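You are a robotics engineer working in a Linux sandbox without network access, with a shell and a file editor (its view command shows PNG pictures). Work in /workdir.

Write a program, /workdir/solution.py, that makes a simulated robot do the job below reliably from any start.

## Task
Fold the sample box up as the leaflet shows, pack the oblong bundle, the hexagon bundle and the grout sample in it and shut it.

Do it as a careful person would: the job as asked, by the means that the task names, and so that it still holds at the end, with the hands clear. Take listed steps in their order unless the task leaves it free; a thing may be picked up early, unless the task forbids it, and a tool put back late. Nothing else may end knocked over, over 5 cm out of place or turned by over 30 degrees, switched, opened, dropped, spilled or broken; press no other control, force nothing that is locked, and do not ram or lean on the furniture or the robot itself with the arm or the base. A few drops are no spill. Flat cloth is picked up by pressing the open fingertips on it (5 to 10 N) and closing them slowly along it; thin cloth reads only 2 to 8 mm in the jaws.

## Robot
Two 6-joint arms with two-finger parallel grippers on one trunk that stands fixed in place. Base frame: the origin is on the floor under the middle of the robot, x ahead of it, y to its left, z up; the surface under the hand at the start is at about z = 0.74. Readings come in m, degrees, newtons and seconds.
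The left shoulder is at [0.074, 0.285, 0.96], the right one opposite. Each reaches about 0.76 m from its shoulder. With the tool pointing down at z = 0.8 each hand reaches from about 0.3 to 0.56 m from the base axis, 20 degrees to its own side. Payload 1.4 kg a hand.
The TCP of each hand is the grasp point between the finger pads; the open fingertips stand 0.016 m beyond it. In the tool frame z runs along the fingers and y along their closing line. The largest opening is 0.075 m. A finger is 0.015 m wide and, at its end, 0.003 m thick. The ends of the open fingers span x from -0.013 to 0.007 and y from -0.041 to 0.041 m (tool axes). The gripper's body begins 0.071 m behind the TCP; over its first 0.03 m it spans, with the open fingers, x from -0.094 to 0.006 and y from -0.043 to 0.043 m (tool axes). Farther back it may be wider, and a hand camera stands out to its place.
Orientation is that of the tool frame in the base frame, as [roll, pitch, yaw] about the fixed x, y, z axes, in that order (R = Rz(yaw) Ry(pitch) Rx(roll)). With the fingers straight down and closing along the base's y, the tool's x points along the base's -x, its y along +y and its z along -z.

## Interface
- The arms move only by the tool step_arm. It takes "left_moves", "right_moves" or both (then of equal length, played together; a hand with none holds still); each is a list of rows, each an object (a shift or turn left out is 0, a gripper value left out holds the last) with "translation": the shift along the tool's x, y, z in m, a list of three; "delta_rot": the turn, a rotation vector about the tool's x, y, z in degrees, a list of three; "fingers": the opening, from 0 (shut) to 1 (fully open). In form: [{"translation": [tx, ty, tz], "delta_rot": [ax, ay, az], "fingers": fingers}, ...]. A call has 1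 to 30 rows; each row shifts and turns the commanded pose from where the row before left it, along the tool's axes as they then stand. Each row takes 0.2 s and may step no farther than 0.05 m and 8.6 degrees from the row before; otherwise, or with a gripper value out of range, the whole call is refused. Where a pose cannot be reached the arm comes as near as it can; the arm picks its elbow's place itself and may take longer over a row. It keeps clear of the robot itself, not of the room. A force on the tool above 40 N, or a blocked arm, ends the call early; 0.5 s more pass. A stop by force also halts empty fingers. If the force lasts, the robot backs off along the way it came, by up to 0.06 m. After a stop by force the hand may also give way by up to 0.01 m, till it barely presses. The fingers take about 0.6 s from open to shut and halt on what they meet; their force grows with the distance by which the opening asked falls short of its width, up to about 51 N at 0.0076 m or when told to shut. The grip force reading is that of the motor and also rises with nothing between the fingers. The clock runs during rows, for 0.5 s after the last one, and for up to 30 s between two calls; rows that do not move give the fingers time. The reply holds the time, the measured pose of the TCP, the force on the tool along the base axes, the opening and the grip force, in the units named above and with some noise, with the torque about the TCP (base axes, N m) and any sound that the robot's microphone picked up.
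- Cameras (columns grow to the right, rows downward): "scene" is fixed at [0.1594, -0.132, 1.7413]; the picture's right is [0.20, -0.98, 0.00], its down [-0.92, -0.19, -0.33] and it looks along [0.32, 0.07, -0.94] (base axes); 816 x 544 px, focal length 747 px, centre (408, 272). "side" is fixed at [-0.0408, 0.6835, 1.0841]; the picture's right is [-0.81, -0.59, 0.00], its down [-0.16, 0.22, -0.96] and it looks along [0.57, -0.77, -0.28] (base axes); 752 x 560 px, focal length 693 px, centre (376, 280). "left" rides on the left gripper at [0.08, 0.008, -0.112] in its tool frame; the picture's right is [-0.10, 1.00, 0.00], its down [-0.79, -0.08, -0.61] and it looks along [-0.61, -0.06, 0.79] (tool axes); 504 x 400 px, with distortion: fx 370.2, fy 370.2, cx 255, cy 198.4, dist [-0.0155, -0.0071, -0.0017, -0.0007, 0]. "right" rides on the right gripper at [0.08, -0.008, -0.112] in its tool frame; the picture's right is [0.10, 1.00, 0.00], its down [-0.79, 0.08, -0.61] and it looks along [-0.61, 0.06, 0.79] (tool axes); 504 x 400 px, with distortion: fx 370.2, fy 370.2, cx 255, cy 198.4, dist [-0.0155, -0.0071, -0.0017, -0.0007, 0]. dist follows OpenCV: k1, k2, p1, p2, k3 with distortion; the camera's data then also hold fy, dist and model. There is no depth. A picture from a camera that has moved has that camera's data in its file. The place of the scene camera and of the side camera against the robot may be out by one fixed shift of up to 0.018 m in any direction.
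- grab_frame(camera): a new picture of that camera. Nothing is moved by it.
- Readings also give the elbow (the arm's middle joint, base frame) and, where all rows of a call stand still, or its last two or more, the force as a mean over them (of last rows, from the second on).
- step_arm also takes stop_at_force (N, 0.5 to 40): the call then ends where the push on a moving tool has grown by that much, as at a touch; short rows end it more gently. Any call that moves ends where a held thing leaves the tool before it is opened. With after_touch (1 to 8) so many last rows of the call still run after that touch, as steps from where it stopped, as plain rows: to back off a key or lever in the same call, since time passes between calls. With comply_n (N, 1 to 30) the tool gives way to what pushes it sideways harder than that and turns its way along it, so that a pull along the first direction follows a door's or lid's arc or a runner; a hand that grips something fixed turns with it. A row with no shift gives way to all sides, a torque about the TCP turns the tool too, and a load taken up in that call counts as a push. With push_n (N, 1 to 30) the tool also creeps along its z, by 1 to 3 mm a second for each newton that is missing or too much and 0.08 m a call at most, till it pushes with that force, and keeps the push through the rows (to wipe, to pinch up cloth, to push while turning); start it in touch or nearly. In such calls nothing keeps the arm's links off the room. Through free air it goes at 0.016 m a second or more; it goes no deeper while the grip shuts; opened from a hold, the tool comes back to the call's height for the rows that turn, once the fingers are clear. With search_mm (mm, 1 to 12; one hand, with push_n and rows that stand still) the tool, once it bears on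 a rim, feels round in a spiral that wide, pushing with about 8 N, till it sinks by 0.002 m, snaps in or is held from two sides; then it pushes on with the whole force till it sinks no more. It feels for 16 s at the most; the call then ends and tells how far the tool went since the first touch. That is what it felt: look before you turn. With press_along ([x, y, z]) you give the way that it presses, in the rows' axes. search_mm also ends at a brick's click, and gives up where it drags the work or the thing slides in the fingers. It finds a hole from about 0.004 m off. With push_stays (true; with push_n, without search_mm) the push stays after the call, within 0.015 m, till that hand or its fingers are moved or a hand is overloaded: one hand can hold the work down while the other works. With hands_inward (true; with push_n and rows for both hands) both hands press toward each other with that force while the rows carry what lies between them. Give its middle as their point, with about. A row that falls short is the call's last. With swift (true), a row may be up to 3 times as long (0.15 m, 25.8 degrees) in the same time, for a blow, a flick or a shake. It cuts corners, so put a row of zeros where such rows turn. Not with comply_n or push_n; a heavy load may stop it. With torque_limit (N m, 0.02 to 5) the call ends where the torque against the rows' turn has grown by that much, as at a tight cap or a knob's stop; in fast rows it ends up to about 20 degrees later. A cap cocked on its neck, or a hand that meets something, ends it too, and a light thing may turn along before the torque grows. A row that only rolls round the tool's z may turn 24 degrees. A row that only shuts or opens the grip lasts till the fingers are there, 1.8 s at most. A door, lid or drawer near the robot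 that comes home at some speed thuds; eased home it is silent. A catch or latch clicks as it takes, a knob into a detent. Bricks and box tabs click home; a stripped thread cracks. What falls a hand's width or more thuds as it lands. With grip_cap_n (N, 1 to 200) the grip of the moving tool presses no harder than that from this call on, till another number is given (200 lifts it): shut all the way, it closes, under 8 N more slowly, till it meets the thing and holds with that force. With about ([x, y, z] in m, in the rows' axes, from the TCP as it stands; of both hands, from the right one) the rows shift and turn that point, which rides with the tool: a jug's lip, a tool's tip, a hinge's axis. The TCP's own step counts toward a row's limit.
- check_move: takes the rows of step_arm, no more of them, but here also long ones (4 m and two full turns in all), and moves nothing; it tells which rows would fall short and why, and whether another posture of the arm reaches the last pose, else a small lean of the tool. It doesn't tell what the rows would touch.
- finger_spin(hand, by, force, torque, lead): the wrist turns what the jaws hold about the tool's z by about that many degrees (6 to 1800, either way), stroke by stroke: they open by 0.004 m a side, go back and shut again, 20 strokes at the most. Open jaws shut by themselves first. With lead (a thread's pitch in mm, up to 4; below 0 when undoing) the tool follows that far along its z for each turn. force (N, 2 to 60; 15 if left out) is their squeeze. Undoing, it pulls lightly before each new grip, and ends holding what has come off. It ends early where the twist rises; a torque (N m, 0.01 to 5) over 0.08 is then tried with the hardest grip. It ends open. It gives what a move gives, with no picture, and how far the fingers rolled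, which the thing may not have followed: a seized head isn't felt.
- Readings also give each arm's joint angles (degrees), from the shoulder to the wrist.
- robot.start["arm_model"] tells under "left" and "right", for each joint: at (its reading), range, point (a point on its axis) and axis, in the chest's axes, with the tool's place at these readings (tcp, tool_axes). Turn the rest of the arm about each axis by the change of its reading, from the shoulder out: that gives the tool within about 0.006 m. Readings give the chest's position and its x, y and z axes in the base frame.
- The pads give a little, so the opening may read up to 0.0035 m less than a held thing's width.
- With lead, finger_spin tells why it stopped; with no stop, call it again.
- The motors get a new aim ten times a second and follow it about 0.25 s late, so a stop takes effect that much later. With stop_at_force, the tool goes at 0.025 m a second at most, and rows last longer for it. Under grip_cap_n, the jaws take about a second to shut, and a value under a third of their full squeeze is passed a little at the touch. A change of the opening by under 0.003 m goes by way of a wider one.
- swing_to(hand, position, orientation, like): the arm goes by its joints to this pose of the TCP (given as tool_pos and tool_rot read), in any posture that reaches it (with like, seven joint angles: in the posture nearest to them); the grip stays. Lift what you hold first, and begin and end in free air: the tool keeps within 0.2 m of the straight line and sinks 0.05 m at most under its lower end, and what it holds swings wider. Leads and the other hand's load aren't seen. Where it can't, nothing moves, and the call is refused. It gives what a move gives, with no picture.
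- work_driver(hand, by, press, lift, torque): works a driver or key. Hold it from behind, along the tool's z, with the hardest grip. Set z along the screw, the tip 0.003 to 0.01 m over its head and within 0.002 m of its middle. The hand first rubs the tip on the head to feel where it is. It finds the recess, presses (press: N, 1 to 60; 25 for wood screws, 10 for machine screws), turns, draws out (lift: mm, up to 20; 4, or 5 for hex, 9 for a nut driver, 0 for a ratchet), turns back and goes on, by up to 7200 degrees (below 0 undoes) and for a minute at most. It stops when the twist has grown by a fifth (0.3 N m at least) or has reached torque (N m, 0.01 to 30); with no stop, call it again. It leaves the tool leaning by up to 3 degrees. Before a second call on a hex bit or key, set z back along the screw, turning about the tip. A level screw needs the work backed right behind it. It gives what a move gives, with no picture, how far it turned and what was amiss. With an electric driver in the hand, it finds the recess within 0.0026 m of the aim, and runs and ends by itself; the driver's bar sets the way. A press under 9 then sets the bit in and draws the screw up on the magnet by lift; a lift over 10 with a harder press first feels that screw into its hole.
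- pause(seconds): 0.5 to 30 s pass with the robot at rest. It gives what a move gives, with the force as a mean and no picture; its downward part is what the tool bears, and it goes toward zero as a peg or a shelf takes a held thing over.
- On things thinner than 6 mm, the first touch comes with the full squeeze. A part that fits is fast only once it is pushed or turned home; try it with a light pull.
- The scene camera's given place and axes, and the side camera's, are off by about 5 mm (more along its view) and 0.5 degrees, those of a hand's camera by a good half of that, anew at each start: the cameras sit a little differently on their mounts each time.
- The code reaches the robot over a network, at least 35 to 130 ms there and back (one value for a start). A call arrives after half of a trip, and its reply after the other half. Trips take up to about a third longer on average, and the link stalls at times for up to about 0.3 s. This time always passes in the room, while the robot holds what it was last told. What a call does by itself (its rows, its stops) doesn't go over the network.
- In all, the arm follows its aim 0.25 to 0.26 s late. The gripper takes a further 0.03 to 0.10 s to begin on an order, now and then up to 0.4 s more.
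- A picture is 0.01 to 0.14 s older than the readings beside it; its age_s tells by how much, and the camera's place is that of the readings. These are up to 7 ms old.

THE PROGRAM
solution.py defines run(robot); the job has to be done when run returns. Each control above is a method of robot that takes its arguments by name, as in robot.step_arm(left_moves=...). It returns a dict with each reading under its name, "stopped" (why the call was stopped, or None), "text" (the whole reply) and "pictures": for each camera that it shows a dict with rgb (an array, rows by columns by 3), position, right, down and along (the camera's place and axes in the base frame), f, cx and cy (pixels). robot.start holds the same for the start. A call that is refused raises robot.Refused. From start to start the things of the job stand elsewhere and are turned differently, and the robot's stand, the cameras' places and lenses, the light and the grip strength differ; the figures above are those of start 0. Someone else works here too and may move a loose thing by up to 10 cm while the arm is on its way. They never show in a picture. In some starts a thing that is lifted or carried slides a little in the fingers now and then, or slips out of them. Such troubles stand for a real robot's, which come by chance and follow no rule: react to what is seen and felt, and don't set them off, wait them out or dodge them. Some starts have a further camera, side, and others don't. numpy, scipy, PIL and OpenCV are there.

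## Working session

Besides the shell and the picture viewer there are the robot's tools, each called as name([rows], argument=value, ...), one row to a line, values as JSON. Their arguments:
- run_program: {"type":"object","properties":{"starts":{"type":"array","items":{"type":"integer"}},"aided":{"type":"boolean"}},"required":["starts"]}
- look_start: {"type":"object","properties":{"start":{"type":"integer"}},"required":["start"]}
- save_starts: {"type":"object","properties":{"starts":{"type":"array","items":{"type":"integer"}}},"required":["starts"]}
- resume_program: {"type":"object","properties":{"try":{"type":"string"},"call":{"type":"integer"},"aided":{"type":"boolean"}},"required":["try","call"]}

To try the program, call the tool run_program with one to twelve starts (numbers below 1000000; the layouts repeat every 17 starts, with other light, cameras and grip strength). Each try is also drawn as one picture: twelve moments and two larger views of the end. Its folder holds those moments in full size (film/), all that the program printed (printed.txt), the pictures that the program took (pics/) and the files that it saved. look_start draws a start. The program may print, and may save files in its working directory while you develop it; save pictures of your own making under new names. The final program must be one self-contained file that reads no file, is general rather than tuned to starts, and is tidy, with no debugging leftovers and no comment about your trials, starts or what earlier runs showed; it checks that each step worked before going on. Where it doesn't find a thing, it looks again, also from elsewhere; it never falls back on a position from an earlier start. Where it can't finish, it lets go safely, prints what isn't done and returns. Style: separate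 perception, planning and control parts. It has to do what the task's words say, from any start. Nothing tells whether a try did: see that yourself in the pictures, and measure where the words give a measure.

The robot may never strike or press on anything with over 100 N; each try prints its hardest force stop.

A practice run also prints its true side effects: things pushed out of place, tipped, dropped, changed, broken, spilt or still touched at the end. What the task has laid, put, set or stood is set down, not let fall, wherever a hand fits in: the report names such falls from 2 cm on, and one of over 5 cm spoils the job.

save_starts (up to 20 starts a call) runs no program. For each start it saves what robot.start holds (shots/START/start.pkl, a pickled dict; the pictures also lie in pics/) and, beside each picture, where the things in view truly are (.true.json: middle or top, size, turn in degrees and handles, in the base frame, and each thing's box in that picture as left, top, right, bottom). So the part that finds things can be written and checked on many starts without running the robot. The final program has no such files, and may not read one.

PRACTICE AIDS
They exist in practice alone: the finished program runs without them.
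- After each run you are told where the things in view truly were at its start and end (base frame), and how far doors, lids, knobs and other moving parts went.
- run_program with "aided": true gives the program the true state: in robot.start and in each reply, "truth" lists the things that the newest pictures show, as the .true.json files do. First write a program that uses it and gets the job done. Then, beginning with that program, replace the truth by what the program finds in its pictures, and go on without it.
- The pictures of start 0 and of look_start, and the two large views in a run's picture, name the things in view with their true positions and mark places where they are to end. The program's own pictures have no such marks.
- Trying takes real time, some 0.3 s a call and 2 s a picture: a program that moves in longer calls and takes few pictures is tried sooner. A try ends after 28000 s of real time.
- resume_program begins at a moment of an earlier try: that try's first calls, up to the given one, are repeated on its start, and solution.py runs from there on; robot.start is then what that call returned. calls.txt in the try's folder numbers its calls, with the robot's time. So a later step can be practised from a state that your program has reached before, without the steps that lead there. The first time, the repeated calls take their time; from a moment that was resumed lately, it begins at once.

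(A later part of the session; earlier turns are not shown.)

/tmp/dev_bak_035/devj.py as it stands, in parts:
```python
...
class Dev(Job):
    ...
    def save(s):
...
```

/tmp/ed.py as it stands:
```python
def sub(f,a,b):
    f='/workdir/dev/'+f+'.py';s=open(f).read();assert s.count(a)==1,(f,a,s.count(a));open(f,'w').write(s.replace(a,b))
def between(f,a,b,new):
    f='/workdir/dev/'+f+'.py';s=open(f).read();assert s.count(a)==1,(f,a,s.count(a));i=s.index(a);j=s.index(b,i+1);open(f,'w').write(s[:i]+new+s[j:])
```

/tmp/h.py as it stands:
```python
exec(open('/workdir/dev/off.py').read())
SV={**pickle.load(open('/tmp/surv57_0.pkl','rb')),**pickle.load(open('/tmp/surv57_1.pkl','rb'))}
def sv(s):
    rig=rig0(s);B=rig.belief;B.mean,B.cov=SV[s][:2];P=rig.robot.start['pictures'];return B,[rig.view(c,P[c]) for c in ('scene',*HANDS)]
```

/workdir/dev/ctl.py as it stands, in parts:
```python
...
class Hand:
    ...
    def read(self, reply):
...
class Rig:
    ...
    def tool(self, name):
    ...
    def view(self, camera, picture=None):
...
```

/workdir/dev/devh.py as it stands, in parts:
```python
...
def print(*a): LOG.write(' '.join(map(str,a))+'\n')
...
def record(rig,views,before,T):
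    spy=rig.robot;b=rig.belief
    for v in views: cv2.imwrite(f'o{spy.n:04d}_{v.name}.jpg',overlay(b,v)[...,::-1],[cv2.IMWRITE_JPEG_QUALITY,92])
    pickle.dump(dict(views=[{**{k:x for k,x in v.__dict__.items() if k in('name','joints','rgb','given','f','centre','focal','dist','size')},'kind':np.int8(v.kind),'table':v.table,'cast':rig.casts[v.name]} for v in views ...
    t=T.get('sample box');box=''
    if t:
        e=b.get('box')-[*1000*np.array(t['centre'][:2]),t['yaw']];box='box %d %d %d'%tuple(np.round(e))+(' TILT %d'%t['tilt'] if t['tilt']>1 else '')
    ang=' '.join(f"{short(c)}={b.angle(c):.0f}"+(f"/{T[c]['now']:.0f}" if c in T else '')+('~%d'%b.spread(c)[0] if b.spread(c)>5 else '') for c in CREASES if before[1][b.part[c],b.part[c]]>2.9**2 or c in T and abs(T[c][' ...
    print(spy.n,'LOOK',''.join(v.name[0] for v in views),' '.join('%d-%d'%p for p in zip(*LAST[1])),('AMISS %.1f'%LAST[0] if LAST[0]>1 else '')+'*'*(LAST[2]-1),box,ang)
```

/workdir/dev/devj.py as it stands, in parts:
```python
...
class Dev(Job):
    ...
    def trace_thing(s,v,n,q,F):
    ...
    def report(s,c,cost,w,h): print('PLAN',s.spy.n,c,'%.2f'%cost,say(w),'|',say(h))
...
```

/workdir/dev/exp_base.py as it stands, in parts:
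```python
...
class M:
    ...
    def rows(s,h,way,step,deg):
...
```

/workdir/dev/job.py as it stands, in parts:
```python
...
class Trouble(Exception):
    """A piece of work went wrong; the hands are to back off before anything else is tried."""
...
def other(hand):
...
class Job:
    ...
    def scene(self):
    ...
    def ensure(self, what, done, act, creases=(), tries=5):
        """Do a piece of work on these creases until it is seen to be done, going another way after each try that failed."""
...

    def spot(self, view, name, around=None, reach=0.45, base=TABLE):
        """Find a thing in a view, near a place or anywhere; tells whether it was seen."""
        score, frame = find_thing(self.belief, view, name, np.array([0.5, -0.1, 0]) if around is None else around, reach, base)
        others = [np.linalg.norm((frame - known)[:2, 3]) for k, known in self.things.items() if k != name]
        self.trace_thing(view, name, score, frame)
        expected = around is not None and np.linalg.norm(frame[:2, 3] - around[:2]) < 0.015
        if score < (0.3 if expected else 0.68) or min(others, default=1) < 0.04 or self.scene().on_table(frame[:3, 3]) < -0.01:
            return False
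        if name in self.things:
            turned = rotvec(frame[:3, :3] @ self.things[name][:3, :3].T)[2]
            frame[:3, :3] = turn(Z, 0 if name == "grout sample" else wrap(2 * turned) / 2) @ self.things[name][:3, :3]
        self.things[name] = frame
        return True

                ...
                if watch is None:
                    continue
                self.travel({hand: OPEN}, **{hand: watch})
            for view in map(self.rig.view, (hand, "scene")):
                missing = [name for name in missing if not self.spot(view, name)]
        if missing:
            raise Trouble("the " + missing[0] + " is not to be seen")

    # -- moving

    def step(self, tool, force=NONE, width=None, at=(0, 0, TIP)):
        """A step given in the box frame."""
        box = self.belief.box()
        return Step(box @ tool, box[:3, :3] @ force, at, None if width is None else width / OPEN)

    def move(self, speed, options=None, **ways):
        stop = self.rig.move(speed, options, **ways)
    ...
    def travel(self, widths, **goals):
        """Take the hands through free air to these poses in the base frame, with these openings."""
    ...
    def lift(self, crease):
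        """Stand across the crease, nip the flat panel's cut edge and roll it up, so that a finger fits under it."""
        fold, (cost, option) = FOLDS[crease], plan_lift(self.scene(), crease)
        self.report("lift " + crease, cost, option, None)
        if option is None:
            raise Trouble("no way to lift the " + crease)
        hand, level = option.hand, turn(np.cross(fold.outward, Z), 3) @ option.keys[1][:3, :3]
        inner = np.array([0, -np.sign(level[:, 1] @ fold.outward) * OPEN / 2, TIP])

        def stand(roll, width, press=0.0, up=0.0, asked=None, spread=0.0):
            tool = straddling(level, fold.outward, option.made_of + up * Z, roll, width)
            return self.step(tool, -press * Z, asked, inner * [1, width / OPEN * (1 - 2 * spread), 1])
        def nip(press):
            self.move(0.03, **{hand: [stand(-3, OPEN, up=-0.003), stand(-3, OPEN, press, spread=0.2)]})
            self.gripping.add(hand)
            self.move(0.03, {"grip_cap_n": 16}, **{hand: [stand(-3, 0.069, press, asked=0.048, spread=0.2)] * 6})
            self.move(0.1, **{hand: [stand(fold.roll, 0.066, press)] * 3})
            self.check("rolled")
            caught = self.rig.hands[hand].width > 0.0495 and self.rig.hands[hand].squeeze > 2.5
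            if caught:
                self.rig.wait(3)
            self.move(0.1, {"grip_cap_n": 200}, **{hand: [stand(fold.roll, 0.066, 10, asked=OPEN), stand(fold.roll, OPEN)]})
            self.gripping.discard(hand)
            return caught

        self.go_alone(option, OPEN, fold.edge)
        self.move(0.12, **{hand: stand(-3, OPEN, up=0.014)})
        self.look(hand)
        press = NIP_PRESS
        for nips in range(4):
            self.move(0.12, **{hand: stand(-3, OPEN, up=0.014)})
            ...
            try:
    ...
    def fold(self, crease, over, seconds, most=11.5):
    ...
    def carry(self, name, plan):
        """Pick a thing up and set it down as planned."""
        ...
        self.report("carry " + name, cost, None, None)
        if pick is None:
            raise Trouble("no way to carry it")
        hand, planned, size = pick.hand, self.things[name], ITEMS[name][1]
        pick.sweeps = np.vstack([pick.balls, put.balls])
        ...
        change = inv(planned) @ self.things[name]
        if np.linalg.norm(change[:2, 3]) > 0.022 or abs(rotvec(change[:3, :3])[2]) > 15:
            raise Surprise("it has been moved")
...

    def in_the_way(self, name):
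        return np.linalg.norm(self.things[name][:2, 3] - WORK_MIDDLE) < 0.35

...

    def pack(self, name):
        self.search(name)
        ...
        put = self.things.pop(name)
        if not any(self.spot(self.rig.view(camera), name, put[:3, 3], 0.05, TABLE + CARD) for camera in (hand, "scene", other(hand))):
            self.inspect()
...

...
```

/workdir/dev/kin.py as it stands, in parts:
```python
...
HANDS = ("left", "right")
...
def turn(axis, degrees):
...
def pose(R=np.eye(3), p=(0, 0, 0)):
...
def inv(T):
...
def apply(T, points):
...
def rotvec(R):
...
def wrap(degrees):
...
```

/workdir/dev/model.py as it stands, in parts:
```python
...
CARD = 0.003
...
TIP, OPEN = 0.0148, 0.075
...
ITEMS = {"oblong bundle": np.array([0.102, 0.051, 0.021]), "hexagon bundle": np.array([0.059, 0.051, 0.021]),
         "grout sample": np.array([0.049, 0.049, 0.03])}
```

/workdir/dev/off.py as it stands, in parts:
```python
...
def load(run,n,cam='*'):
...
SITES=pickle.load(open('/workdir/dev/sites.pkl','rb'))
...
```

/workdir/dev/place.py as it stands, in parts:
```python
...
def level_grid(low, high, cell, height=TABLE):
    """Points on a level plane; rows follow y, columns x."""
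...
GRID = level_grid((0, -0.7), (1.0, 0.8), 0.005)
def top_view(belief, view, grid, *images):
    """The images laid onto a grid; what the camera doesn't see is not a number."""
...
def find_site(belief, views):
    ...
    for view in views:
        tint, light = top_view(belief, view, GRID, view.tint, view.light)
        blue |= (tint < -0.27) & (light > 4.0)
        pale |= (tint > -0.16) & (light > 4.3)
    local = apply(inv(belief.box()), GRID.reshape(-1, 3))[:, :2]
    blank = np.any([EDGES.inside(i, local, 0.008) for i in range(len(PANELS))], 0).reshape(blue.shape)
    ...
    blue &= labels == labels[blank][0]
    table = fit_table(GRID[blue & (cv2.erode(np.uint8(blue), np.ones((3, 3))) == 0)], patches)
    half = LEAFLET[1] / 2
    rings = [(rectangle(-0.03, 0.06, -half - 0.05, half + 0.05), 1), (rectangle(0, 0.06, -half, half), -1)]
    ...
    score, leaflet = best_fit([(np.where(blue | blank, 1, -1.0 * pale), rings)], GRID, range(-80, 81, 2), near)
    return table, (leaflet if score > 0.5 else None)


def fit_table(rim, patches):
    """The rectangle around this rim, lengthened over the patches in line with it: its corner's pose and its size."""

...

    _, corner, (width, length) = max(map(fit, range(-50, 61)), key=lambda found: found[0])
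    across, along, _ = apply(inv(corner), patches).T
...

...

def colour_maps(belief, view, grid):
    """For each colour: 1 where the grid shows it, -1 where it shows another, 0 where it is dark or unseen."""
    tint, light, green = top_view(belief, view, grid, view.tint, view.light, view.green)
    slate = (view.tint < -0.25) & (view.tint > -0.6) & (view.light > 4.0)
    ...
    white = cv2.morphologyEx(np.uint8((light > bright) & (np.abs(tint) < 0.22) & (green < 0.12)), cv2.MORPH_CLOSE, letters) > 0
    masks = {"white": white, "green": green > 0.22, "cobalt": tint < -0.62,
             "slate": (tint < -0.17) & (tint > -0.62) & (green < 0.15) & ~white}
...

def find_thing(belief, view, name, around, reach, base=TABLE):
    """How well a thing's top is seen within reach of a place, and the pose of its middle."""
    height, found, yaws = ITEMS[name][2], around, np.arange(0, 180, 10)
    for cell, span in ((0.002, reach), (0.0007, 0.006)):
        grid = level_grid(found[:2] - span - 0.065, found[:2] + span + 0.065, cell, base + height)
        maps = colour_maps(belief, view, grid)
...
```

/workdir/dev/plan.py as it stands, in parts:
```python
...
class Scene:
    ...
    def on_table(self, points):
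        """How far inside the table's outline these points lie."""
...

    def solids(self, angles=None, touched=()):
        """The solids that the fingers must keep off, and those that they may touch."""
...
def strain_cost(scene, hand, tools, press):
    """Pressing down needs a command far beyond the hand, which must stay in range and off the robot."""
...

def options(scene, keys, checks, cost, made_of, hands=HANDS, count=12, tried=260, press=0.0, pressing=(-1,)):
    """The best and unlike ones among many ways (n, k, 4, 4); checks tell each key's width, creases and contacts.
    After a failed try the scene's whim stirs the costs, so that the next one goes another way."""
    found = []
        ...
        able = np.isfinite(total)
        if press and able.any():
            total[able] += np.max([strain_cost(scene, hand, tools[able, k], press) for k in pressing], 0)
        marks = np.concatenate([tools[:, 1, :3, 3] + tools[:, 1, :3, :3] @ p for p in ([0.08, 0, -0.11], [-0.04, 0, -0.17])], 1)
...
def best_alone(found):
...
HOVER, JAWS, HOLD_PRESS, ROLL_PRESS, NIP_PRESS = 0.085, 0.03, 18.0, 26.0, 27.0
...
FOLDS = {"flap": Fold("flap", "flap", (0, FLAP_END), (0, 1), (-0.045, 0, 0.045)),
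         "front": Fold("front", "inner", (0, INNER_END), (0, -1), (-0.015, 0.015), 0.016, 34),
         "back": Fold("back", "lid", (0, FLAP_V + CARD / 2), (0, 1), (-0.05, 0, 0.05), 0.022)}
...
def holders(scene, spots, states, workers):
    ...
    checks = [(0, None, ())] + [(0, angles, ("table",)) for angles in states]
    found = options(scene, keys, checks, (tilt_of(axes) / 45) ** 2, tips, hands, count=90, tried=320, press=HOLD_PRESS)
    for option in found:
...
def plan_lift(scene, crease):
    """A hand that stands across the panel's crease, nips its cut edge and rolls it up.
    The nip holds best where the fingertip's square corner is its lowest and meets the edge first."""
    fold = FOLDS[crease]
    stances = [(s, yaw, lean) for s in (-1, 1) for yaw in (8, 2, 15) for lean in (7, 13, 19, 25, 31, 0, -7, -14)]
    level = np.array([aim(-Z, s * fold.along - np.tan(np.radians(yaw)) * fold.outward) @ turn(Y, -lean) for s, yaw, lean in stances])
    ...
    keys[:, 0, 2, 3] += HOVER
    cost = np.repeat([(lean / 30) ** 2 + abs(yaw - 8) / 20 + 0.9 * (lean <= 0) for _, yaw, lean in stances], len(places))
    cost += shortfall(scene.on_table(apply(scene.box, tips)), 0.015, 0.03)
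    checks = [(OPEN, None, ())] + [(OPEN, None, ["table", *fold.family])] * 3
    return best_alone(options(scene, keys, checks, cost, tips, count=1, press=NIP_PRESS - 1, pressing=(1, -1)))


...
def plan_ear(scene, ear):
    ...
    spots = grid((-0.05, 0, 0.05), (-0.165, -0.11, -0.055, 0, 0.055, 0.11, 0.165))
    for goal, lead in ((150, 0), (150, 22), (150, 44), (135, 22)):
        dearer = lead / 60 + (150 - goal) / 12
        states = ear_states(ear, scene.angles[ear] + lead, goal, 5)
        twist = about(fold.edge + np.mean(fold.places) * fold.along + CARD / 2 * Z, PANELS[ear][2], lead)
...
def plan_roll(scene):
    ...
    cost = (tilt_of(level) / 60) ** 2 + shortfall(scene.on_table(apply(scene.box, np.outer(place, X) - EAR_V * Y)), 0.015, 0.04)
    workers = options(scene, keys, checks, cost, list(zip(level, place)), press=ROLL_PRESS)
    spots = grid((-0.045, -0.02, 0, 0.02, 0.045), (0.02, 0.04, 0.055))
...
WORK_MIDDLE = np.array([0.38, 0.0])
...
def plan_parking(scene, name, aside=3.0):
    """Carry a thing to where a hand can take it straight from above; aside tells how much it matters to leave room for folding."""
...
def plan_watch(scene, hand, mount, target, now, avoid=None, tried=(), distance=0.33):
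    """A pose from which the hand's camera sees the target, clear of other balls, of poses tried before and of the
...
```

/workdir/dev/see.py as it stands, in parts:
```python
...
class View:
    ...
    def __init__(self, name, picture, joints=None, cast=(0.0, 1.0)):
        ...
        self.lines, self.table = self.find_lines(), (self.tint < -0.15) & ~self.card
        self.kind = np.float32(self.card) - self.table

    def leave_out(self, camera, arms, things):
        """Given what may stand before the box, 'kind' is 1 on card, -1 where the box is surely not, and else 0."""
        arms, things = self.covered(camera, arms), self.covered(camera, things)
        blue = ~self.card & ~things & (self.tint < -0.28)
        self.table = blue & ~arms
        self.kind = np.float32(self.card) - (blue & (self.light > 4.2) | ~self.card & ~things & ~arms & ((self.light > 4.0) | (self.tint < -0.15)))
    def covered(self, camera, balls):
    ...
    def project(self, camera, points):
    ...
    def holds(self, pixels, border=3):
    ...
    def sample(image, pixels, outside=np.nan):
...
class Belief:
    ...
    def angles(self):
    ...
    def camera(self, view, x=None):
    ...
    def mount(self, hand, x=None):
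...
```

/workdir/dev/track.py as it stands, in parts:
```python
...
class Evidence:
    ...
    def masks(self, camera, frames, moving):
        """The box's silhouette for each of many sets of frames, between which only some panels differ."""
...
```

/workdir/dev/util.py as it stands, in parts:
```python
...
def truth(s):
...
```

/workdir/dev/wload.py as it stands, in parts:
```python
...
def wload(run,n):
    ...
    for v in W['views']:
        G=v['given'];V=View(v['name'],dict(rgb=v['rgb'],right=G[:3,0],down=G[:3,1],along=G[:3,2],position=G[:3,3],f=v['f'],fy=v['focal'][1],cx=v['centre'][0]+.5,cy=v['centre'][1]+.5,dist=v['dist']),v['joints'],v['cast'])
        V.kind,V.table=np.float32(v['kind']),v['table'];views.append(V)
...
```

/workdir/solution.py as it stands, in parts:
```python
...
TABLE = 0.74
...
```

```bash
cd /workdir/dev; cat > /tmp/e.py <<'E'
exec(open('/tmp/ed.py').read())
sub('devh',"'cast':rig.casts[v.name]}","'cast':rig.casts[v.name][1]}")
sub('wload',"v['joints'],v['cast'])","v['joints'],v['cast'] if isinstance(v['cast'],tuple) else (v['cast'],1.0))")
sub('see','''        arms, things = self.covered(camera, arms), self.covered(camera, things)
        blue''','''        arms, things = self.covered(camera, arms), self.covered(camera, things)
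        self.arms = arms
        blue''')
sub('see','''        self.kind = np.float32(self.card) - self.table
''','''        self.kind, self.arms = np.float32(self.card) - self.table, np.zeros_like(self.card)
''')
sub('place','''        tint, light = top_view(belief, view, GRID, view.tint, view.light)
        blue |= (tint < -0.27) & (light > 4.0)
        pale |= (tint > -0.16) & (light > 4.3)
''','''        tint, light, arms = top_view(belief, view, GRID, view.tint, view.light, np.float32(view.arms))
        blue |= (tint < -0.27) & (light > 4.0)
        pale |= (tint > -0.16) & (light > 4.3) & (arms < 0.5)
''')
sub('place','''    table = fit_table(GRID[blue & (cv2.erode(np.uint8(blue), np.ones((3, 3))) == 0)], patches)
''','')
sub('place','''    return table, (leaflet if score > 0.5 else None)
''','''    rim = GRID[blue & (cv2.erode(np.uint8(blue), np.ones((3, 3))) == 0)]
    print('LEAF %.2f'%score,end=' ')
    return fit_table(rim, patches, rotvec(leaflet[:3, :3])[2]), (leaflet if score > 0.5 else None)
''')
sub('place','def fit_table(rim, patches):','def fit_table(rim, patches, facing):')
sub('place','max(map(fit, range(-50, 61)), key','max(map(fit, facing + np.arange(-44, 45)), key')
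E
python3 /tmp/e.py; cat shape.py | sed -n 1,42p; python3 - <<'E'
exec(open('/workdir/dev/off.py').read())
print([(s,round(rotvec(t[0][:3,:3])[2]),round(rotvec(l[:3,:3])[2])) for s,(t,l) in SITES.items()])
E
(OMP_NUM_THREADS=1 python3 /tmp/surv57.py 0 > /tmp/s0.txt 2>&1 &  OMP_NUM_THREADS=1 python3 /tmp/surv57.py 1 > /tmp/s1.txt 2>&1; wait); cat /tmp/s0.txt /tmp/s1.txt | sort -k4,4n -k3,3n | sed 's/\. / /g; s/\.\]/]/g; s/  */ /g; s/LEAF //; s/\[[^]]*\] \[[^]]*\] leaf//'
```

```text
# ----------------------------------------------------------------------------- shapes, as balls (x, y, z, radius)

def finger_balls(width):
    balls = []
    for up, count in ((2.5, 3), (11, 4), (21, 4), (34, 4), (50, 4), (68, 4)):
        thick = 2.3 + 0.16 * up + 0.21 * max(up - 28, 0)
        radius = thick / 2 + 1
        for x in np.linspace(-6 - 0.78 * up + radius, 7.5 + 0.03 * up - radius, count):
            balls += [(x, side * (500 * width + thick / 2), 1000 * TIP - up, radius) for side in (-1, 1)]
    return np.array(balls) / 1000


BODY = np.array([(x, y, -80, 15) for x in (-81, -44, -7) for y in (-32, 0, 32)] +
                [(-85, y, -62, 11) for y in (-30, 0, 30)] +
                [(-44, 0, -105, 33), (-44, 0, -135, 33), (-44, 0, -168, 40),
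                 (0, 0, -104, 10), (20, 0, -106, 10), (40, 0, -108, 10), (60, 0, -110, 10), (82, 0, -114, 22)]) / 1000


def carried(frames, balls):
    centres = np.einsum("nij,kj->nki", frames[:, :3, :3], balls[:, :3]) + frames[:, None, :3, 3]
    return np.concatenate([centres, np.broadcast_to(balls[:, 3:], (*centres.shape[:2], 1))], 2)


def hand_balls(tools, width):
    return carried(tools, np.vstack([finger_balls(width), BODY]))


def thing_balls(name):
    length, width, height = ITEMS[name] / 2
    return np.array([(x, y, 0, height + 0.002) for x in np.linspace(height - length, length - height, 4)
                     for y in (height - width, width - height)])


def arm_balls(skeleton):
    """Balls along the upper arm, the forearm and the wrist's links."""
    shoulder, elbow, crook, neck, wrist, motor = skeleton.transpose(1, 0, 2)
    links = [(shoulder, elbow, 0.046, 5), (elbow, crook, 0.05, 1), (crook, neck, 0.042, 5), (neck, wrist, 0.04, 2),
             (neck, motor, 0.038, 2)]
    return np.stack([np.column_stack([a + (b - a) * (i + 1) / count, np.full(len(a), radius)])
                     for a, b, radius, count in links for i in range(count)], 1)
0.91 0 0 0.57  [ 0 5 -2] tab [0 0 0 0 0]
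0.93 17 0 0.60  [-5 0 0] tab [ -5 -5 0 0 -35]
0.91 34 0 0.91  [-10 -5 0] tab [ 0 -15 0 5 -130]
0.91 51 0 0.53  [-10 0 -2] tab [-10 0 0 -5 70]
0.91 1 1 0.94  [0 0 0] tab [ 0 5 0 0 -5]
0.91 18 1 0.67  [-5 -5 0] tab [-10 5 0 -5 35]
0.90 35 1 0.92  [0 0 0] tab [-5 0 0 -5 65]
0.95 52 1 0.91  [0 5 0] tab [-5 5 0 -5 65]
0.89 2 2 0.87  [0 0 0] tab [0 0 0 0 0]
0.91 19 2 0.84  [-5 0 0] tab [-10 0 0 -5 0]
0.91 36 2 0.89  [-10 0 0] tab [ -9 5 0 -4 -24]
0.92 53 2 0.90  [-15 5 0] tab [-11 10 0 -1 -26]
0.86 3 3 0.92  [0 0 0] tab [0 0 0 0 0]
0.62 20 3 0.60  [-5 5 0] tab [16 -7 1 7 46]
0.57 37 3 0.88  [-5 5 0] tab [ 0 0 0 5 -165]
0.91 54 3 0.60  [-5 0 0] tab [ 0 0 0 5 -50]
0.89 4 4 0.84  [0 0 0] tab [-0 2 0 -0 -2]
0.86 21 4 0.88  [ 5 -10 0] tab [ 11 2 0 -14 -1]
0.91 38 4 0.83  [-10 0 0] tab [-26 7 -1 -2 -42]
0.86 55 4 0.87  [ 5 -5 0] tab [ 7 2 0 -17 -15]
0.80 5 5 0.52  [0 0 0] tab [-2 8 1 -1 -4]
0.60 22 5 0.73  [-10 -5 0] tab [-12 -2 0 0 7]
0.58 39 5 0.73  [ 5 -15 2] tab [-10 3 0 -2 -27]
0.86 56 5 0.73  [-5 -5 0] tab [ -7 -14 -1 21 -197]
0.94 6 6 0.65  [0 0 0] tab [ 0 -0 0 0 0]
0.90 23 6 0.94  [-15 10 0] tab [-15 8 1 -12 185]
0.94 40 6 0.70  [-5 10 0] tab [-10 8 1 -12 0]
0.93 7 7 0.85  [0 0 0] tab [0 0 0 0 5]
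0.92 24 7 0.82  [-5 0 0] tab [ -5 30 0 0 -85]
0.96 41 7 0.86  [ 15 -10 0] tab [ 10 -10 0 -5 5]
0.88 8 8 0.79  [0 0 0] tab [0 0 0 0 0]
0.77 25 8 0.68  [ 0 5 -2] tab [-10 10 0 -5 90]
0.90 42 8 0.71  [ 5 5 -2] tab [-5 10 0 -5 90]
0.84 9 9 0.95  [0 0 0] tab [0 0 0 0 0]
0.69 26 9 0.68  [ 5 0 -2] tab [ 15 -5 0 10 178]
0.89 43 9 0.64  [0 0 0] tab [-15 0 0 -10 173]
0.74 10 10 0.71  [0 0 0] tab [0 0 0 0 0]
0.68 27 10 0.58  [0 0 0] tab [13 0 0 13 5]
0.91 44 10 0.88  [-20 -5 0] tab [-35 0 0 -20 -15]
0.83 11 11 0.59  [ 0 20 0] tab [-0 0 0 -0 -0]
0.90 28 11 0.94  [ 0 -10 0] tab [ -6 -21 -1 1 -194]
0.88 45 11 0.93  [-5 0 0] tab [ -6 -11 -1 1 6]
0.89 12 12 0.88  [0 0 0] tab [0 0 0 0 0]
0.94 29 12 0.89  [ 5 -5 0] tab [31 5 1 15 44]
0.91 46 12 0.41  [10 -5 0] tab [25 -5 0 10 41]
0.90 13 13 0.90  [0 0 0] tab [0 0 0 0 1]
0.92 30 13 0.51  [ 5 5 -2] tab [25 0 0 15 21]
0.91 47 13 0.89  [ 5 -5 0] tab [ 5 -5 0 -5 26]
0.90 14 14 0.77  [0 0 0] tab [ 0 0 0 -2 -0]
0.76 31 14 0.74  [ 0 15 0] tab [30 16 2 10 0]
0.93 48 14 0.80  [10 5 0] tab [ 6 -1 0 3 -1]
0.80 15 15 0.61  [0 0 0] tab [0 0 0 0 0]
0.49 32 15 0.72  None tab [ 5 -5 0 5 -20]
0.63 49 15 0.68  [0 5 0] tab [ 0 5 0 0 -5]
0.69 16 16 0.75  [0 0 0] tab [-1 6 1 -8 -2]
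0.58 33 16 0.75  [-15 10 0] tab [-30 42 3 -16 -64]
0.76 50 16 0.74  [-15 10 2] tab [-32 49 3 -18 -53]Traceback (most recent call last):
  File "<stdin>", line 2, in <module>
AttributeError: 'list' object has no attribute 'items'
```

```bash
cd /workdir/dev; cat > /tmp/e.py <<'E'
exec(open('/tmp/ed.py').read())
sub('place','''    print('LEAF %.2f'%score,end=' ')
''','')
sub('place','(leaflet if score > 0.5 else None)','(leaflet if score > 0.6 else None)')
E
python3 /tmp/e.py
cat > /tmp/it.py <<'E'
exec(open('/tmp/h.py').read())
out=[]
for s in range(int(sys.argv[1]),57,2):
    B,V=sv(s);T=truth(s)
    for v in V:
        seen={t['name']:t for t in json.load(open(f'/workdir/shots/{s}/pics/000_{v.name}.true.json'))['things']}
        for n in ITEMS:
            if n not in T: continue
            c=np.array(T[n]['centre'])
            q,F=find_thing(B,v,n,c,0.025)
            px=v.project(B.camera(v),c+ITEMS[n][2]/2*Z)[0]
            crop=cv2.getRectSubPix(v.rgb,(2*int(0.07*v.f/np.linalg.norm(c-v.given[:3,3])),)*2,tuple(np.float32(px).tolist())) if v.holds(px) else None
            q2,F2=find_thing(B,v,n,np.array([0.5,-0.1,0]),0.45) if len(sys.argv)>2 else (q,F)
            out.append((s,v.name,n,n in seen,q,np.linalg.norm((F[:3,3]-c)[:2]),q2,np.linalg.norm((F2[:3,3]-c)[:2]),None if crop is None else cv2.resize(crop,(80,80)),F2))
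pickle.dump(out,open('/tmp/it_%s.pkl'%sys.argv[1],'wb'))
E
cat > /tmp/it2.py <<'E'
exec(open('/workdir/dev/off.py').read())
O=sum((pickle.load(open(f'/tmp/it_{k}.pkl','rb')) for k in (0,1)),[]);rows=[]
for cams in (('scene',),HANDS):
  for n in ITEMS:
    o=sorted([x for x in O if x[2]==n and x[1] in cams and x[3] and x[8] is not None],key=lambda x:x[4])
    print(cams[0],n,len(o),' '.join('%.0f'%(100*x[4]) for x in o),'| false',sorted([(round(float(x[6]),2),x[0],x[1]) for x in O if x[2]==n and x[1] in cams and x[7]>0.03])[::-1][:3])
    ims=[]
    for x in [x for x in o if x[4]>0.2][:18]:
        im=x[8].copy();cv2.putText(im,'%d %.0f'%(x[0],100*x[4]),(1,11),0,0.42,(255,255,0),1);ims.append(im)
    rows.append(np.hstack(ims+[np.zeros((80,80,3),np.uint8)]*(18-len(ims))))
Image.fromarray(np.vstack(rows)).save('/tmp/a.png')
E
time (OMP_NUM_THREADS=1 python3 /tmp/it.py 0 f &  OMP_NUM_THREADS=1 python3 /tmp/it.py 1 f; wait); python3 /tmp/it2.py
```

```text
scene oblong bundle 57 -32 -29 -29 -28 -27 -27 -25 -18 -17 -13 -11 -10 23 29 30 31 53 58 60 69 70 72 74 74 74 75 75 75 75 76 77 77 77 77 77 78 78 78 78 79 79 80 80 80 81 82 82 82 82 82 83 83 84 84 85 85 85 | false [(0.07, 27, 'scene'), (0.06, 43, 'scene'), (0.06, 42, 'scene')]
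scene hexagon bundle 57 8 9 9 21 28 38 39 44 44 46 50 50 52 56 60 68 78 79 82 84 84 84 84 84 85 86 87 87 87 87 89 89 90 90 90 90 90 90 90 90 91 91 91 91 91 91 92 93 93 93 94 94 95 95 95 95 96 | false [(0.71, 54, 'scene'), (0.59, 8, 'scene'), (0.58, 29, 'scene')]
scene grout sample 57 -9 -7 -7 -7 -4 -0 2 9 13 14 25 33 33 34 47 47 49 50 52 61 65 67 68 71 72 72 72 73 76 76 77 79 79 79 80 80 80 81 81 82 82 82 83 83 84 84 84 86 86 86 88 88 88 88 89 89 90 | false [(0.11, 42, 'scene'), (0.11, 39, 'scene'), (0.11, 37, 'scene')]
left oblong bundle 74 -20 -1 3 4 4 4 8 10 11 17 19 23 23 25 26 34 34 40 42 47 52 52 55 60 61 64 66 66 68 71 72 73 73 74 75 76 76 77 77 78 78 79 79 79 79 79 79 79 80 80 80 80 80 81 81 81 81 81 81 82 82 82 82 83 83 83 84 84 84 85 86 87 88 88 | false [(0.14, 33, 'left'), (0.13, 43, 'left'), (0.12, 49, 'left')]
left hexagon bundle 83 6 6 11 14 23 23 24 25 26 43 51 54 57 59 62 65 65 66 66 68 73 74 74 75 75 75 76 77 78 78 78 80 81 81 82 82 83 84 84 84 85 85 86 86 87 87 87 87 87 87 87 87 87 87 88 88 88 88 88 89 89 89 89 89 89 89 90 90 90 90 91 91 91 91 92 92 92 92 92 93 93 93 93 | false [(0.62, 21, 'right'), (0.61, 56, 'left'), (0.61, 3, 'right')]
left grout sample 85 -14 2 3 3 3 3 3 3 3 3 3 3 3 3 3 3 4 4 4 4 5 5 5 7 7 32 34 37 49 50 52 53 57 60 60 61 62 62 62 63 70 71 71 72 73 74 74 75 75 75 76 76 76 77 77 77 78 78 79 79 79 79 80 80 80 80 81 82 82 82 82 82 82 83 83 84 84 84 85 85 86 86 86 86 87 | false [(0.12, 15, 'right'), (0.11, 52, 'left'), (0.11, 15, 'left')]
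real	3m18.339s
user	6m5.514s
sys	0m8.340s
```

View /tmp/a.png

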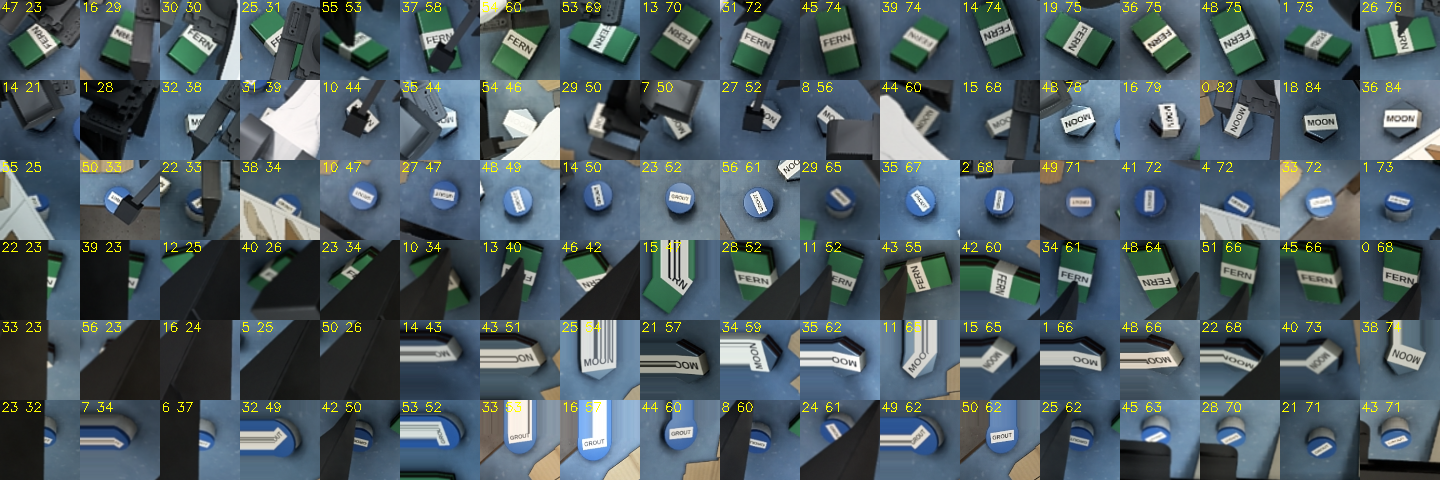

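```bash
cd /workdir/dev; cat > /tmp/a.py <<'E'
exec(open('/tmp/h.py').read())
O=sum((pickle.load(open(f'/tmp/it_{k}.pkl','rb')) for k in (0,1)),[])
rows=[[],[],[]]
np.set_printoptions(precision=2)
for x in sorted([x for x in O if x[2]=='hexagon bundle' and x[7]>0.03],key=lambda x:-x[6])[:12]:
    B,V=sv(x[0]);v=[v for v in V if v.name==x[1]][0];c=x[9][:3,3];px=v.project(B.camera(v),c)[0]
    im=cv2.resize(cv2.getRectSubPix(v.rgb,(2*int(0.09*v.f/np.linalg.norm(c-v.given[:3,3])),)*2,tuple(np.float32(px).tolist())),(110,110));cv2.putText(im,'%d %.0f'%(x[0],100*x[6]),(1,11),0,0.42,(255,255,0),1);rows[0].append(im)
for x in sorted([x for x in O if x[2]=='grout sample' and x[1]=='scene' and x[4]>0.4],key=lambda x:x[4])[:12]:
    B,V=sv(x[0]);v=V[0];c=x[9][:3,3]
    g=level_grid(c[:2]-0.055,c[:2]+0.055,0.001,TABLE+0.03)[:110,:110];m=colour_maps(B,v,g);t,l=top_view(B,v,g,v.tint,v.light)
    r=np.linalg.norm((g-c)[...,:2],axis=2)
    print(x[0],'top',np.percentile(t[(r>0.017)&(r<0.022)],(20,50,80)),'ring',np.percentile(t[(r>0.029)&(r<0.04)],(10,50)),'label',np.percentile(t[r<0.007],(20,50,80)),np.percentile(l[r<0.007],(20,50,80)),'table light %.2f'%np.median(l[r>0.04]))
    rows[1].append(np.uint8(np.dstack([m['white']>0,m['white']>0,(m['cobalt']>0)|(m['white']>0)])*220));rows[2].append(np.uint8(np.dstack([v.sample(np.float32(v.rgb[...,k]),v.project(B.camera(v),g)[0],0) for k in range(3)])))
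Image.fromarray(np.vstack([np.hstack(r) for r in rows])).save('/tmp/a.png')
E
python3 /tmp/a.py
```

```text
10 top [-0.76 -0.58 -0.53] ring [-0.36 -0.34] label [-0.05 -0.01 -0.  ] [5.28 5.39 5.46] table light 4.83
27 top [-0.73 -0.56 -0.48] ring [-0.36 -0.34] label [0.04 0.08 0.08] [5.15 5.28 5.39] table light 4.73
48 top [-0.73 -0.61 -0.45] ring [-0.41 -0.37] label [-0.    0.01  0.01] [5.31 5.42 5.5 ] table light 5.06
14 top [-0.74 -0.63 -0.49] ring [-0.42 -0.37] label [-0.01  0.02  0.03] [5.05 5.24 5.36] table light 4.75
23 top [-0.82 -0.64 -0.53] ring [-0.41 -0.37] label [-0.09 -0.07 -0.05] [5.21 5.4  5.53] table light 4.94
56 top [-0.81 -0.67 -0.55] ring [-0.41 -0.38] label [-0.08 -0.05 -0.04] [5.23 5.37 5.49] table light 4.95
29 top [-1.01 -0.9  -0.45] ring [-0.46 -0.43] label [-0.01  0.04  0.07] [4.99 5.1  5.17] table light 4.49
35 top [-0.84 -0.72 -0.53] ring [-0.45 -0.41] label [0.09 0.11 0.11] [5.25 5.38 5.5 ] table light 5.02
2 top [-0.85 -0.65 -0.56] ring [-0.42 -0.38] label [-0.    0.03  0.04] [5.18 5.29 5.43] table light 4.80
49 top [-0.81 -0.71 -0.46] ring [-0.4  -0.37] label [-0.03  0.02  0.04] [5.14 5.25 5.35] table light 4.65
41 top [-1.04 -0.95 -0.66] ring [-0.48 -0.45] label [0.05 0.07 0.07] [5.07 5.19 5.29] table light 4.62
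4 top [-1.05 -0.88 -0.54] ring [-0.44 -0.41] label [-0.06  0.    0.02] [5.05 5.2  5.31] table light 4.64
```

View /tmp/a.png

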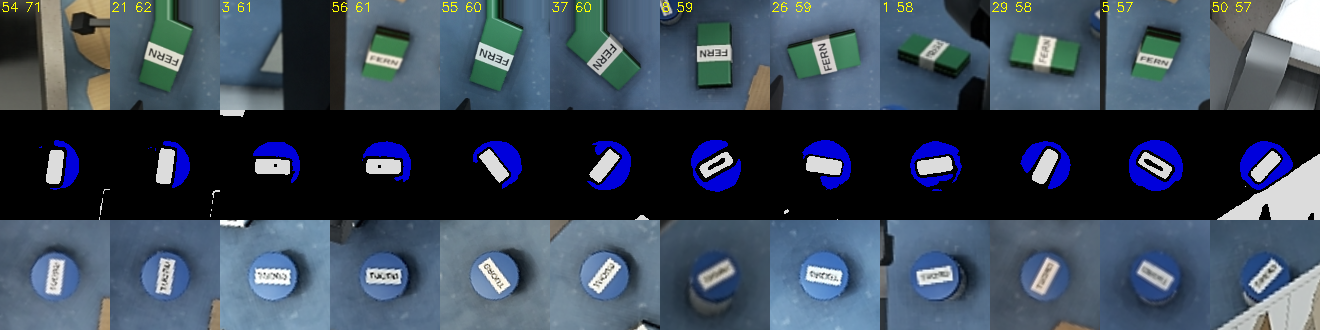

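```bash
cd /workdir/dev; cat > /tmp/e.py <<'E'
exec(open('/tmp/ed.py').read())
between('place','''    masks = {"white": white''','''def find_thing''','''    masks = {"white": white, "green": green > 0.22, "cobalt": tint < -0.52,
             "slate": (tint < -0.17) & (tint > -0.7) & (green < 0.15) & ~white}
    maps = {colour: np.where(mask, 1, -1.0 * (light > 3.9)) for colour, mask in masks.items()}
    return {**maps, "slate": maps["slate"] - 2 * masks["green"] - (tint > 0.22) * (light > 3.9)}


''')
sub('place','''

def colour_maps''','''
PLAINLY_SEEN = {"oblong bundle": 0.5, "hexagon bundle": 0.72, "grout sample": 0.55}


def colour_maps''')
between('job','    def spot(self','    # -- moving','''    def spot(self, view, name, around=None, reach=0.45):
        """Find a thing in a view, near a place or anywhere, also on top of another. Tells whether it was seen."""
        around = np.array([0.5, -0.1, TABLE + ITEMS[name][2] / 2]) if around is None else around
        score, frame = find_thing(self.belief, view, name, around, reach)
        self.trace_thing(view, name, score, frame)
        expected = reach < 0.1 and np.linalg.norm(frame[:2, 3] - around[:2]) < 0.015
        if score < (0.3 if expected else PLAINLY_SEEN[name]) or self.scene().on_table(frame[:3, 3]) < -0.01:
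            return False
        height = self.scene().resting_height(name, frame[:3, 3])
        if not expected and abs(height - frame[2, 3]) > 0.01:
            score, frame = find_thing(self.belief, view, name, np.array([*frame[:2, 3], height]), 0.03)
            if score < 0.7:
                return False
        if name in self.things:
            turned = rotvec(frame[:3, :3] @ self.things[name][:3, :3].T)[2]
            frame[:3, :3] = turn(Z, 0 if name == "grout sample" else wrap(2 * turned) / 2) @ self.things[name][:3, :3]
        self.things[name] = frame
        return True

    def search(self, *names):
        """Look for things from above and, if need be, with a hand's camera from one place after another."""
        for target in (None, (0.45, -0.25), (0.3, -0.1), (0.58, -0.15), (0.4, -0.42), (0.55, 0.05), (0.3, 0.15), (0.6, -0.4), (0.4, 0.4)):
            missing = [name for name in names if name not in self.things and name not in self.packed]
            if not missing:
                return
            hand = "right" if target is None or target[1] < 0.1 else "left"
            if target is not None:
                balls = self.scene().balls(other(hand), self.rig.tool(other(hand))[None], OPEN)[0]
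                watch = plan_watch(self.scene(), hand, self.belief.mount(hand), np.array([*target, TABLE]), self.rig.tool(hand), balls)
                if watch is None:
                    continue
                self.travel({hand: OPEN}, **{hand: watch})
            for camera in (hand, "scene", other(hand)):
                view = missing and self.rig.view(camera)
                missing = [name for name in missing if not self.spot(view, name)]
        if missing:
            raise Trouble("the " + missing[0] + " is not to be seen")

''')
sub('place','''def find_thing(belief, view, name, around, reach, base=TABLE):
    """How well a thing's top is seen within reach of a place, and the pose of its middle."""
    height, found, yaws = ITEMS[name][2], around, np.arange(0, 180, 10)
''','''def find_thing(belief, view, name, around, reach):
    """How well a thing's top is seen with its middle level with a place and within reach of it, and its pose."""
    height, found, yaws = ITEMS[name][2], around, np.arange(0, 180, 10)
''')
sub('place','cell, base + height)','cell, around[2] + height / 2)')
sub('plan','''    def solids(self, angles=None''','''    def resting_height(self, name, place):
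        """How high a thing's middle lies at this place: on the table, or on another thing."""
        under = [frame[2, 3] + ITEMS[k][2] / 2 for k, frame in self.things.items()
                 if k != name and (np.abs(apply(inv(frame), place)) < ITEMS[k] / 2 + 0.012)[:2].all()]
        return max([TABLE, *under]) + ITEMS[name][2] / 2

    def solids(self, angles=None''')
sub('job','put[:3, 3], 0.05, TABLE + CARD)','put[:3, 3], 0.05)')
sub('job','''        if pick is None:
            raise Trouble("no way to carry it")''','''        if pick is None:
            del self.things[name]
            raise Trouble("no way to carry it")''')
sub('job','np.linalg.norm(change[:2, 3]) > 0.022','np.linalg.norm(change[:3, 3] * [1, 1, 3]) > 0.035')
between('job','    def in_the_way(self','    def pack(self','''    def in_the_way(self, parked):
        """The things that lie on others or, if there are none, those that lie where the box is to be folded."""
        stacked = [name for name, frame in self.things.items() if frame[2, 3] > TABLE + ITEMS[name][2] / 2 + 0.012]
        return stacked or [name for name, frame in self.things.items()
                           if name not in parked and np.linalg.norm(frame[:2, 3] - WORK_MIDDLE) < 0.35]

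    def clear_room(self):
        """Move the things aside that are in the way."""
        parked = set()

        def park():
            self.search(*ITEMS)
            plans = {name: plan_parking(self.scene(), name) for name in self.in_the_way(parked)}
            name = min(plans, key=lambda name: plans[name][0], default=None)
            if name is None or plans[name][1] is None:
                parked.update(ITEMS)
            else:
                self.carry(name, plans[name])
                parked.add(name)

        self.ensure("moving the samples aside", lambda: len(parked) == len(ITEMS), park, tries=10)

''')
# lift with a lighter roll
sub('plan','hands=HANDS, count=12, tried=260, press=0.0, pressing=(-1,)):','hands=HANDS, count=12, tried=260, presses=()):')
sub('plan','''        if press and able.any():
            total[able] += np.max([strain_cost(scene, hand, tools[able, k], press) for k in pressing], 0)''','''        if presses and able.any():
            total[able] += np.max([strain_cost(scene, hand, tools[able, k], press) for k, press in presses], 0)''')
sub('plan','''checks tell each key's width, creases and contacts.
''','''checks tell each key's width, creases and contacts,
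    presses at which keys the hand bears down and how hard.
''')
sub('plan','tried=320, press=HOLD_PRESS)','tried=320, presses=[(-1, HOLD_PRESS)])')
sub('plan','list(zip(level, place)), press=ROLL_PRESS)','list(zip(level, place)), presses=[(-1, ROLL_PRESS)])')
sub('plan','for lean in (7, 13, 19, 25, 31, 0, -7, -14)]','for lean in (7, 13, 19, 25, 31, 0)]')
sub('plan','0.9 * (lean <= 0)','1.8 * (lean <= 0)')
sub('plan','''    return best_alone(options(scene, keys, checks, cost, tips, count=1, press=NIP_PRESS - 1, pressing=(1, -1)))
''','''    best = (np.inf, None, 0)
    for rolled, dearer in ((NIP_PRESS, 0), (22, 1), (18, 2.2)):
        if dearer < best[0]:
            presses = [(1, min(NIP_PRESS, rolled + 5) - 1), (-1, rolled - 1)]
            best = min(best, (*best_alone(options(scene, keys, checks, cost + dearer, tips, count=1, presses=presses)), rolled),
                       key=lambda plan: plan[0])
    return best
''')
sub('plan','''nips its cut edge and rolls it up.
''','''nips its cut edge and rolls it up, and how hard it can press then.
''')
sub('job','fold, (cost, option) = FOLDS[crease], plan_lift(self.scene(), crease)','fold, (cost, option, rolled) = FOLDS[crease], plan_lift(self.scene(), crease)')
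sub('job','self.report("lift " + crease,','self.report("lift %s %d" % (crease, rolled),')
sub('job','{"grip_cap_n": 16}','{"grip_cap_n": 0.6 * rolled}')
sub('job','[stand(fold.roll, 0.066, press)] * 3','[stand(fold.roll, 0.066, min(press, rolled))] * 3')
sub('job','''        press = NIP_PRESS
''','''        press = min(NIP_PRESS, rolled + 5)
''')
# ears
sub('plan','''    for goal, lead in ((150, 0), (150, 22), (150, 44), (135, 22)):
        dearer = lead / 60 + (150 - goal) / 12
''','''    for goal, lead in [(150, 0), (150, 22), (150, 44)] + [(110, 0)] * (scene.angles[ear] < 40):
        dearer = lead / 60 + (150 - goal) / 14
''')
E
python3 /tmp/e.py; grep -n "press=" plan.py job.py | cut -c1-140
sed -i 's/np.array(\[0.5,-0.1,0\])/np.array([0.5,-0.1,c[2]])/' /tmp/it.py
(OMP_NUM_THREADS=1 python3 /tmp/it.py 0 f &  OMP_NUM_THREADS=1 python3 /tmp/it.py 1 f; wait); python3 /tmp/it2.py
```

```text
job.py:263:        def stand(roll, width, press=0.0, up=0.0, asked=None, spread=0.0):
job.py:309:    def take_hold(self, worker, holder, width=0.0, press=True):
scene oblong bundle 57 -32 -29 -29 -28 -27 -27 -25 -18 -17 -13 -11 -10 23 29 30 31 53 58 61 69 70 72 74 74 74 75 75 75 76 76 76 77 77 77 78 78 78 78 78 79 80 80 80 81 82 82 82 82 82 82 83 83 84 84 84 85 85 | false [(0.07, 27, 'scene'), (0.06, 43, 'scene'), (0.06, 42, 'scene')]
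scene hexagon bundle 57 8 9 9 21 28 38 39 44 44 46 50 50 53 57 60 68 78 79 82 83 84 84 84 85 86 86 87 87 88 88 88 89 90 90 90 90 90 90 90 90 91 91 91 91 91 92 92 93 93 93 94 94 95 95 95 95 96 | false [(0.71, 54, 'scene'), (0.57, 50, 'scene'), (0.55, 38, 'scene')]
scene grout sample 57 -9 -7 -7 -6 -4 4 14 18 18 22 23 34 37 52 60 65 66 66 69 71 72 74 75 76 78 78 78 79 79 79 80 80 80 80 81 82 82 82 82 82 83 83 83 83 84 84 84 84 84 84 85 85 85 85 85 86 86 | false [(0.11, 42, 'scene'), (0.11, 37, 'scene'), (0.1, 46, 'scene')]
left oblong bundle 74 -20 -1 3 3 4 4 8 10 11 17 19 23 23 25 26 33 34 39 42 47 52 52 55 60 61 64 65 66 68 71 71 73 73 74 75 75 76 77 77 78 78 78 79 79 79 79 79 79 80 80 80 80 80 80 80 80 80 80 81 81 81 81 82 82 83 84 84 84 84 85 86 87 87 88 | false [(0.14, 33, 'left'), (0.13, 43, 'left'), (0.12, 49, 'left')]
left hexagon bundle 83 6 6 11 14 23 23 24 25 26 44 51 53 56 59 62 65 65 65 66 68 73 73 74 74 75 75 76 77 78 78 79 80 81 81 82 82 83 84 84 85 85 85 86 86 87 87 87 87 87 87 87 88 88 88 88 88 88 88 88 88 89 89 89 89 89 90 90 90 90 90 91 91 91 91 92 92 92 92 92 92 93 93 93 | false [(0.61, 3, 'right'), (0.59, 38, 'left'), (0.57, 51, 'left')]
left grout sample 85 -8 2 3 3 3 3 3 3 3 3 3 3 3 3 3 3 4 4 4 4 5 5 5 7 7 33 35 39 48 51 51 54 59 61 62 63 63 64 69 70 71 72 72 73 73 73 73 74 74 74 75 75 75 75 75 76 76 78 78 78 78 79 79 80 80 80 80 80 81 81 81 81 82 82 82 83 83 83 83 83 84 84 84 84 85 | false [(0.12, 15, 'right'), (0.11, 52, 'left'), (0.11, 15, 'left')]
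```

```bash
cd /workdir; grep -n "PLAN\|LOOK\|DONE" runs/042_start16/log.txt | sed -n '/lid lift/,/DONE packing the oblong/p' | cut -c1-200 | head -30; grep -h "packing\|moving the samples" runs/04[12]_*/log.txt | grep -v DONE | sort | uniq -c
```

```text
192:PLAN 873 lid lift 0.86 l c=0.36 at=[  0. 308.   0.] tilt=44 az=147 x=-161 | r c=0.07 at=[ 40. -20.   3.] tilt=12 az=-90 x=-121
193:879 LOOK lrs 72-6 89-0 134-0  box -10 -7 -1 
196:895 LOOK lrs 73-0 79-20 114-3 * box -10 -7 -1 back=20 lid=3/21 flap=65/55 nw=105/100
197:DONE the back wall 895 t=1468 cpu=479
198:PLAN 896 back 0.96 l c=0.32 at=-50.0 tilt=24 az=112 x=-158 | r c=0.64 at=[-50. -30.   3.] tilt=12 az=-150 x=149
199:901 LOOK lrs 57-14 69-14 98-9  box -10 -7 -1 back=20/7 lid=4/21 flap=63/55 nw=104/100
201:938 LOOK lrs 85-0 93-22 76-19  box -9 -7 -1 back=38 lid=4/40 flap=66/62 nw=102/100 fw=121/99
202:DONE the back wall 938 t=1525 cpu=489
203:PLAN 938 carry oblong bundle 0.42 - | -
204:943 LOOK lrs 132-1 0-0 116-3 ** box -9 -7 -2 lid=34/40 fw=111/99
206:PLAN 943 carry oblong bundle 1.03 - | -
207:948 LOOK lrs 126-2 0-0 125-3  box -9 -7 -2 lid=36/40 fw=109/99
210:960 LOOK rls 31-2 100-2 116-3  box -9 -7 -2 
213:DONE packing the oblong bundle 970 t=1567 cpu=497
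      1 FAILURE moving the samples aside
      1 FAILURE packing the grout sample
      1 FAILURE packing the hexagon bundle
      1 FAILURE packing the oblong bundle
      1 moving the samples aside: a move was stopped: stopped in row 12 (right hand): the held thing left the tool; the commanded pose is now the measured one
      1 moving the samples aside: a move was stopped: stopped in row 15 (right hand): the held thing left the tool; the commanded pose is now the measured one
      2 moving the samples aside: it has been moved
      1 moving the samples aside: it is not between the fingers
      3 moving the samples aside: it is not where it was
      1 moving the samples aside: no free way
      9 moving the samples aside: the grout sample is not to be seen
      1 packing the grout sample: it has been moved
      8 packing the grout sample: it is not where it was
      1 packing the hexagon bundle: it is not between the fingers
      6 packing the hexagon bundle: no way to carry it
      1 packing the oblong bundle: it is not where it was
      1 packing the oblong bundle: the box is not bent as it seemed
      5 packing the oblong bundle: the oblong bundle is not to be seen
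```

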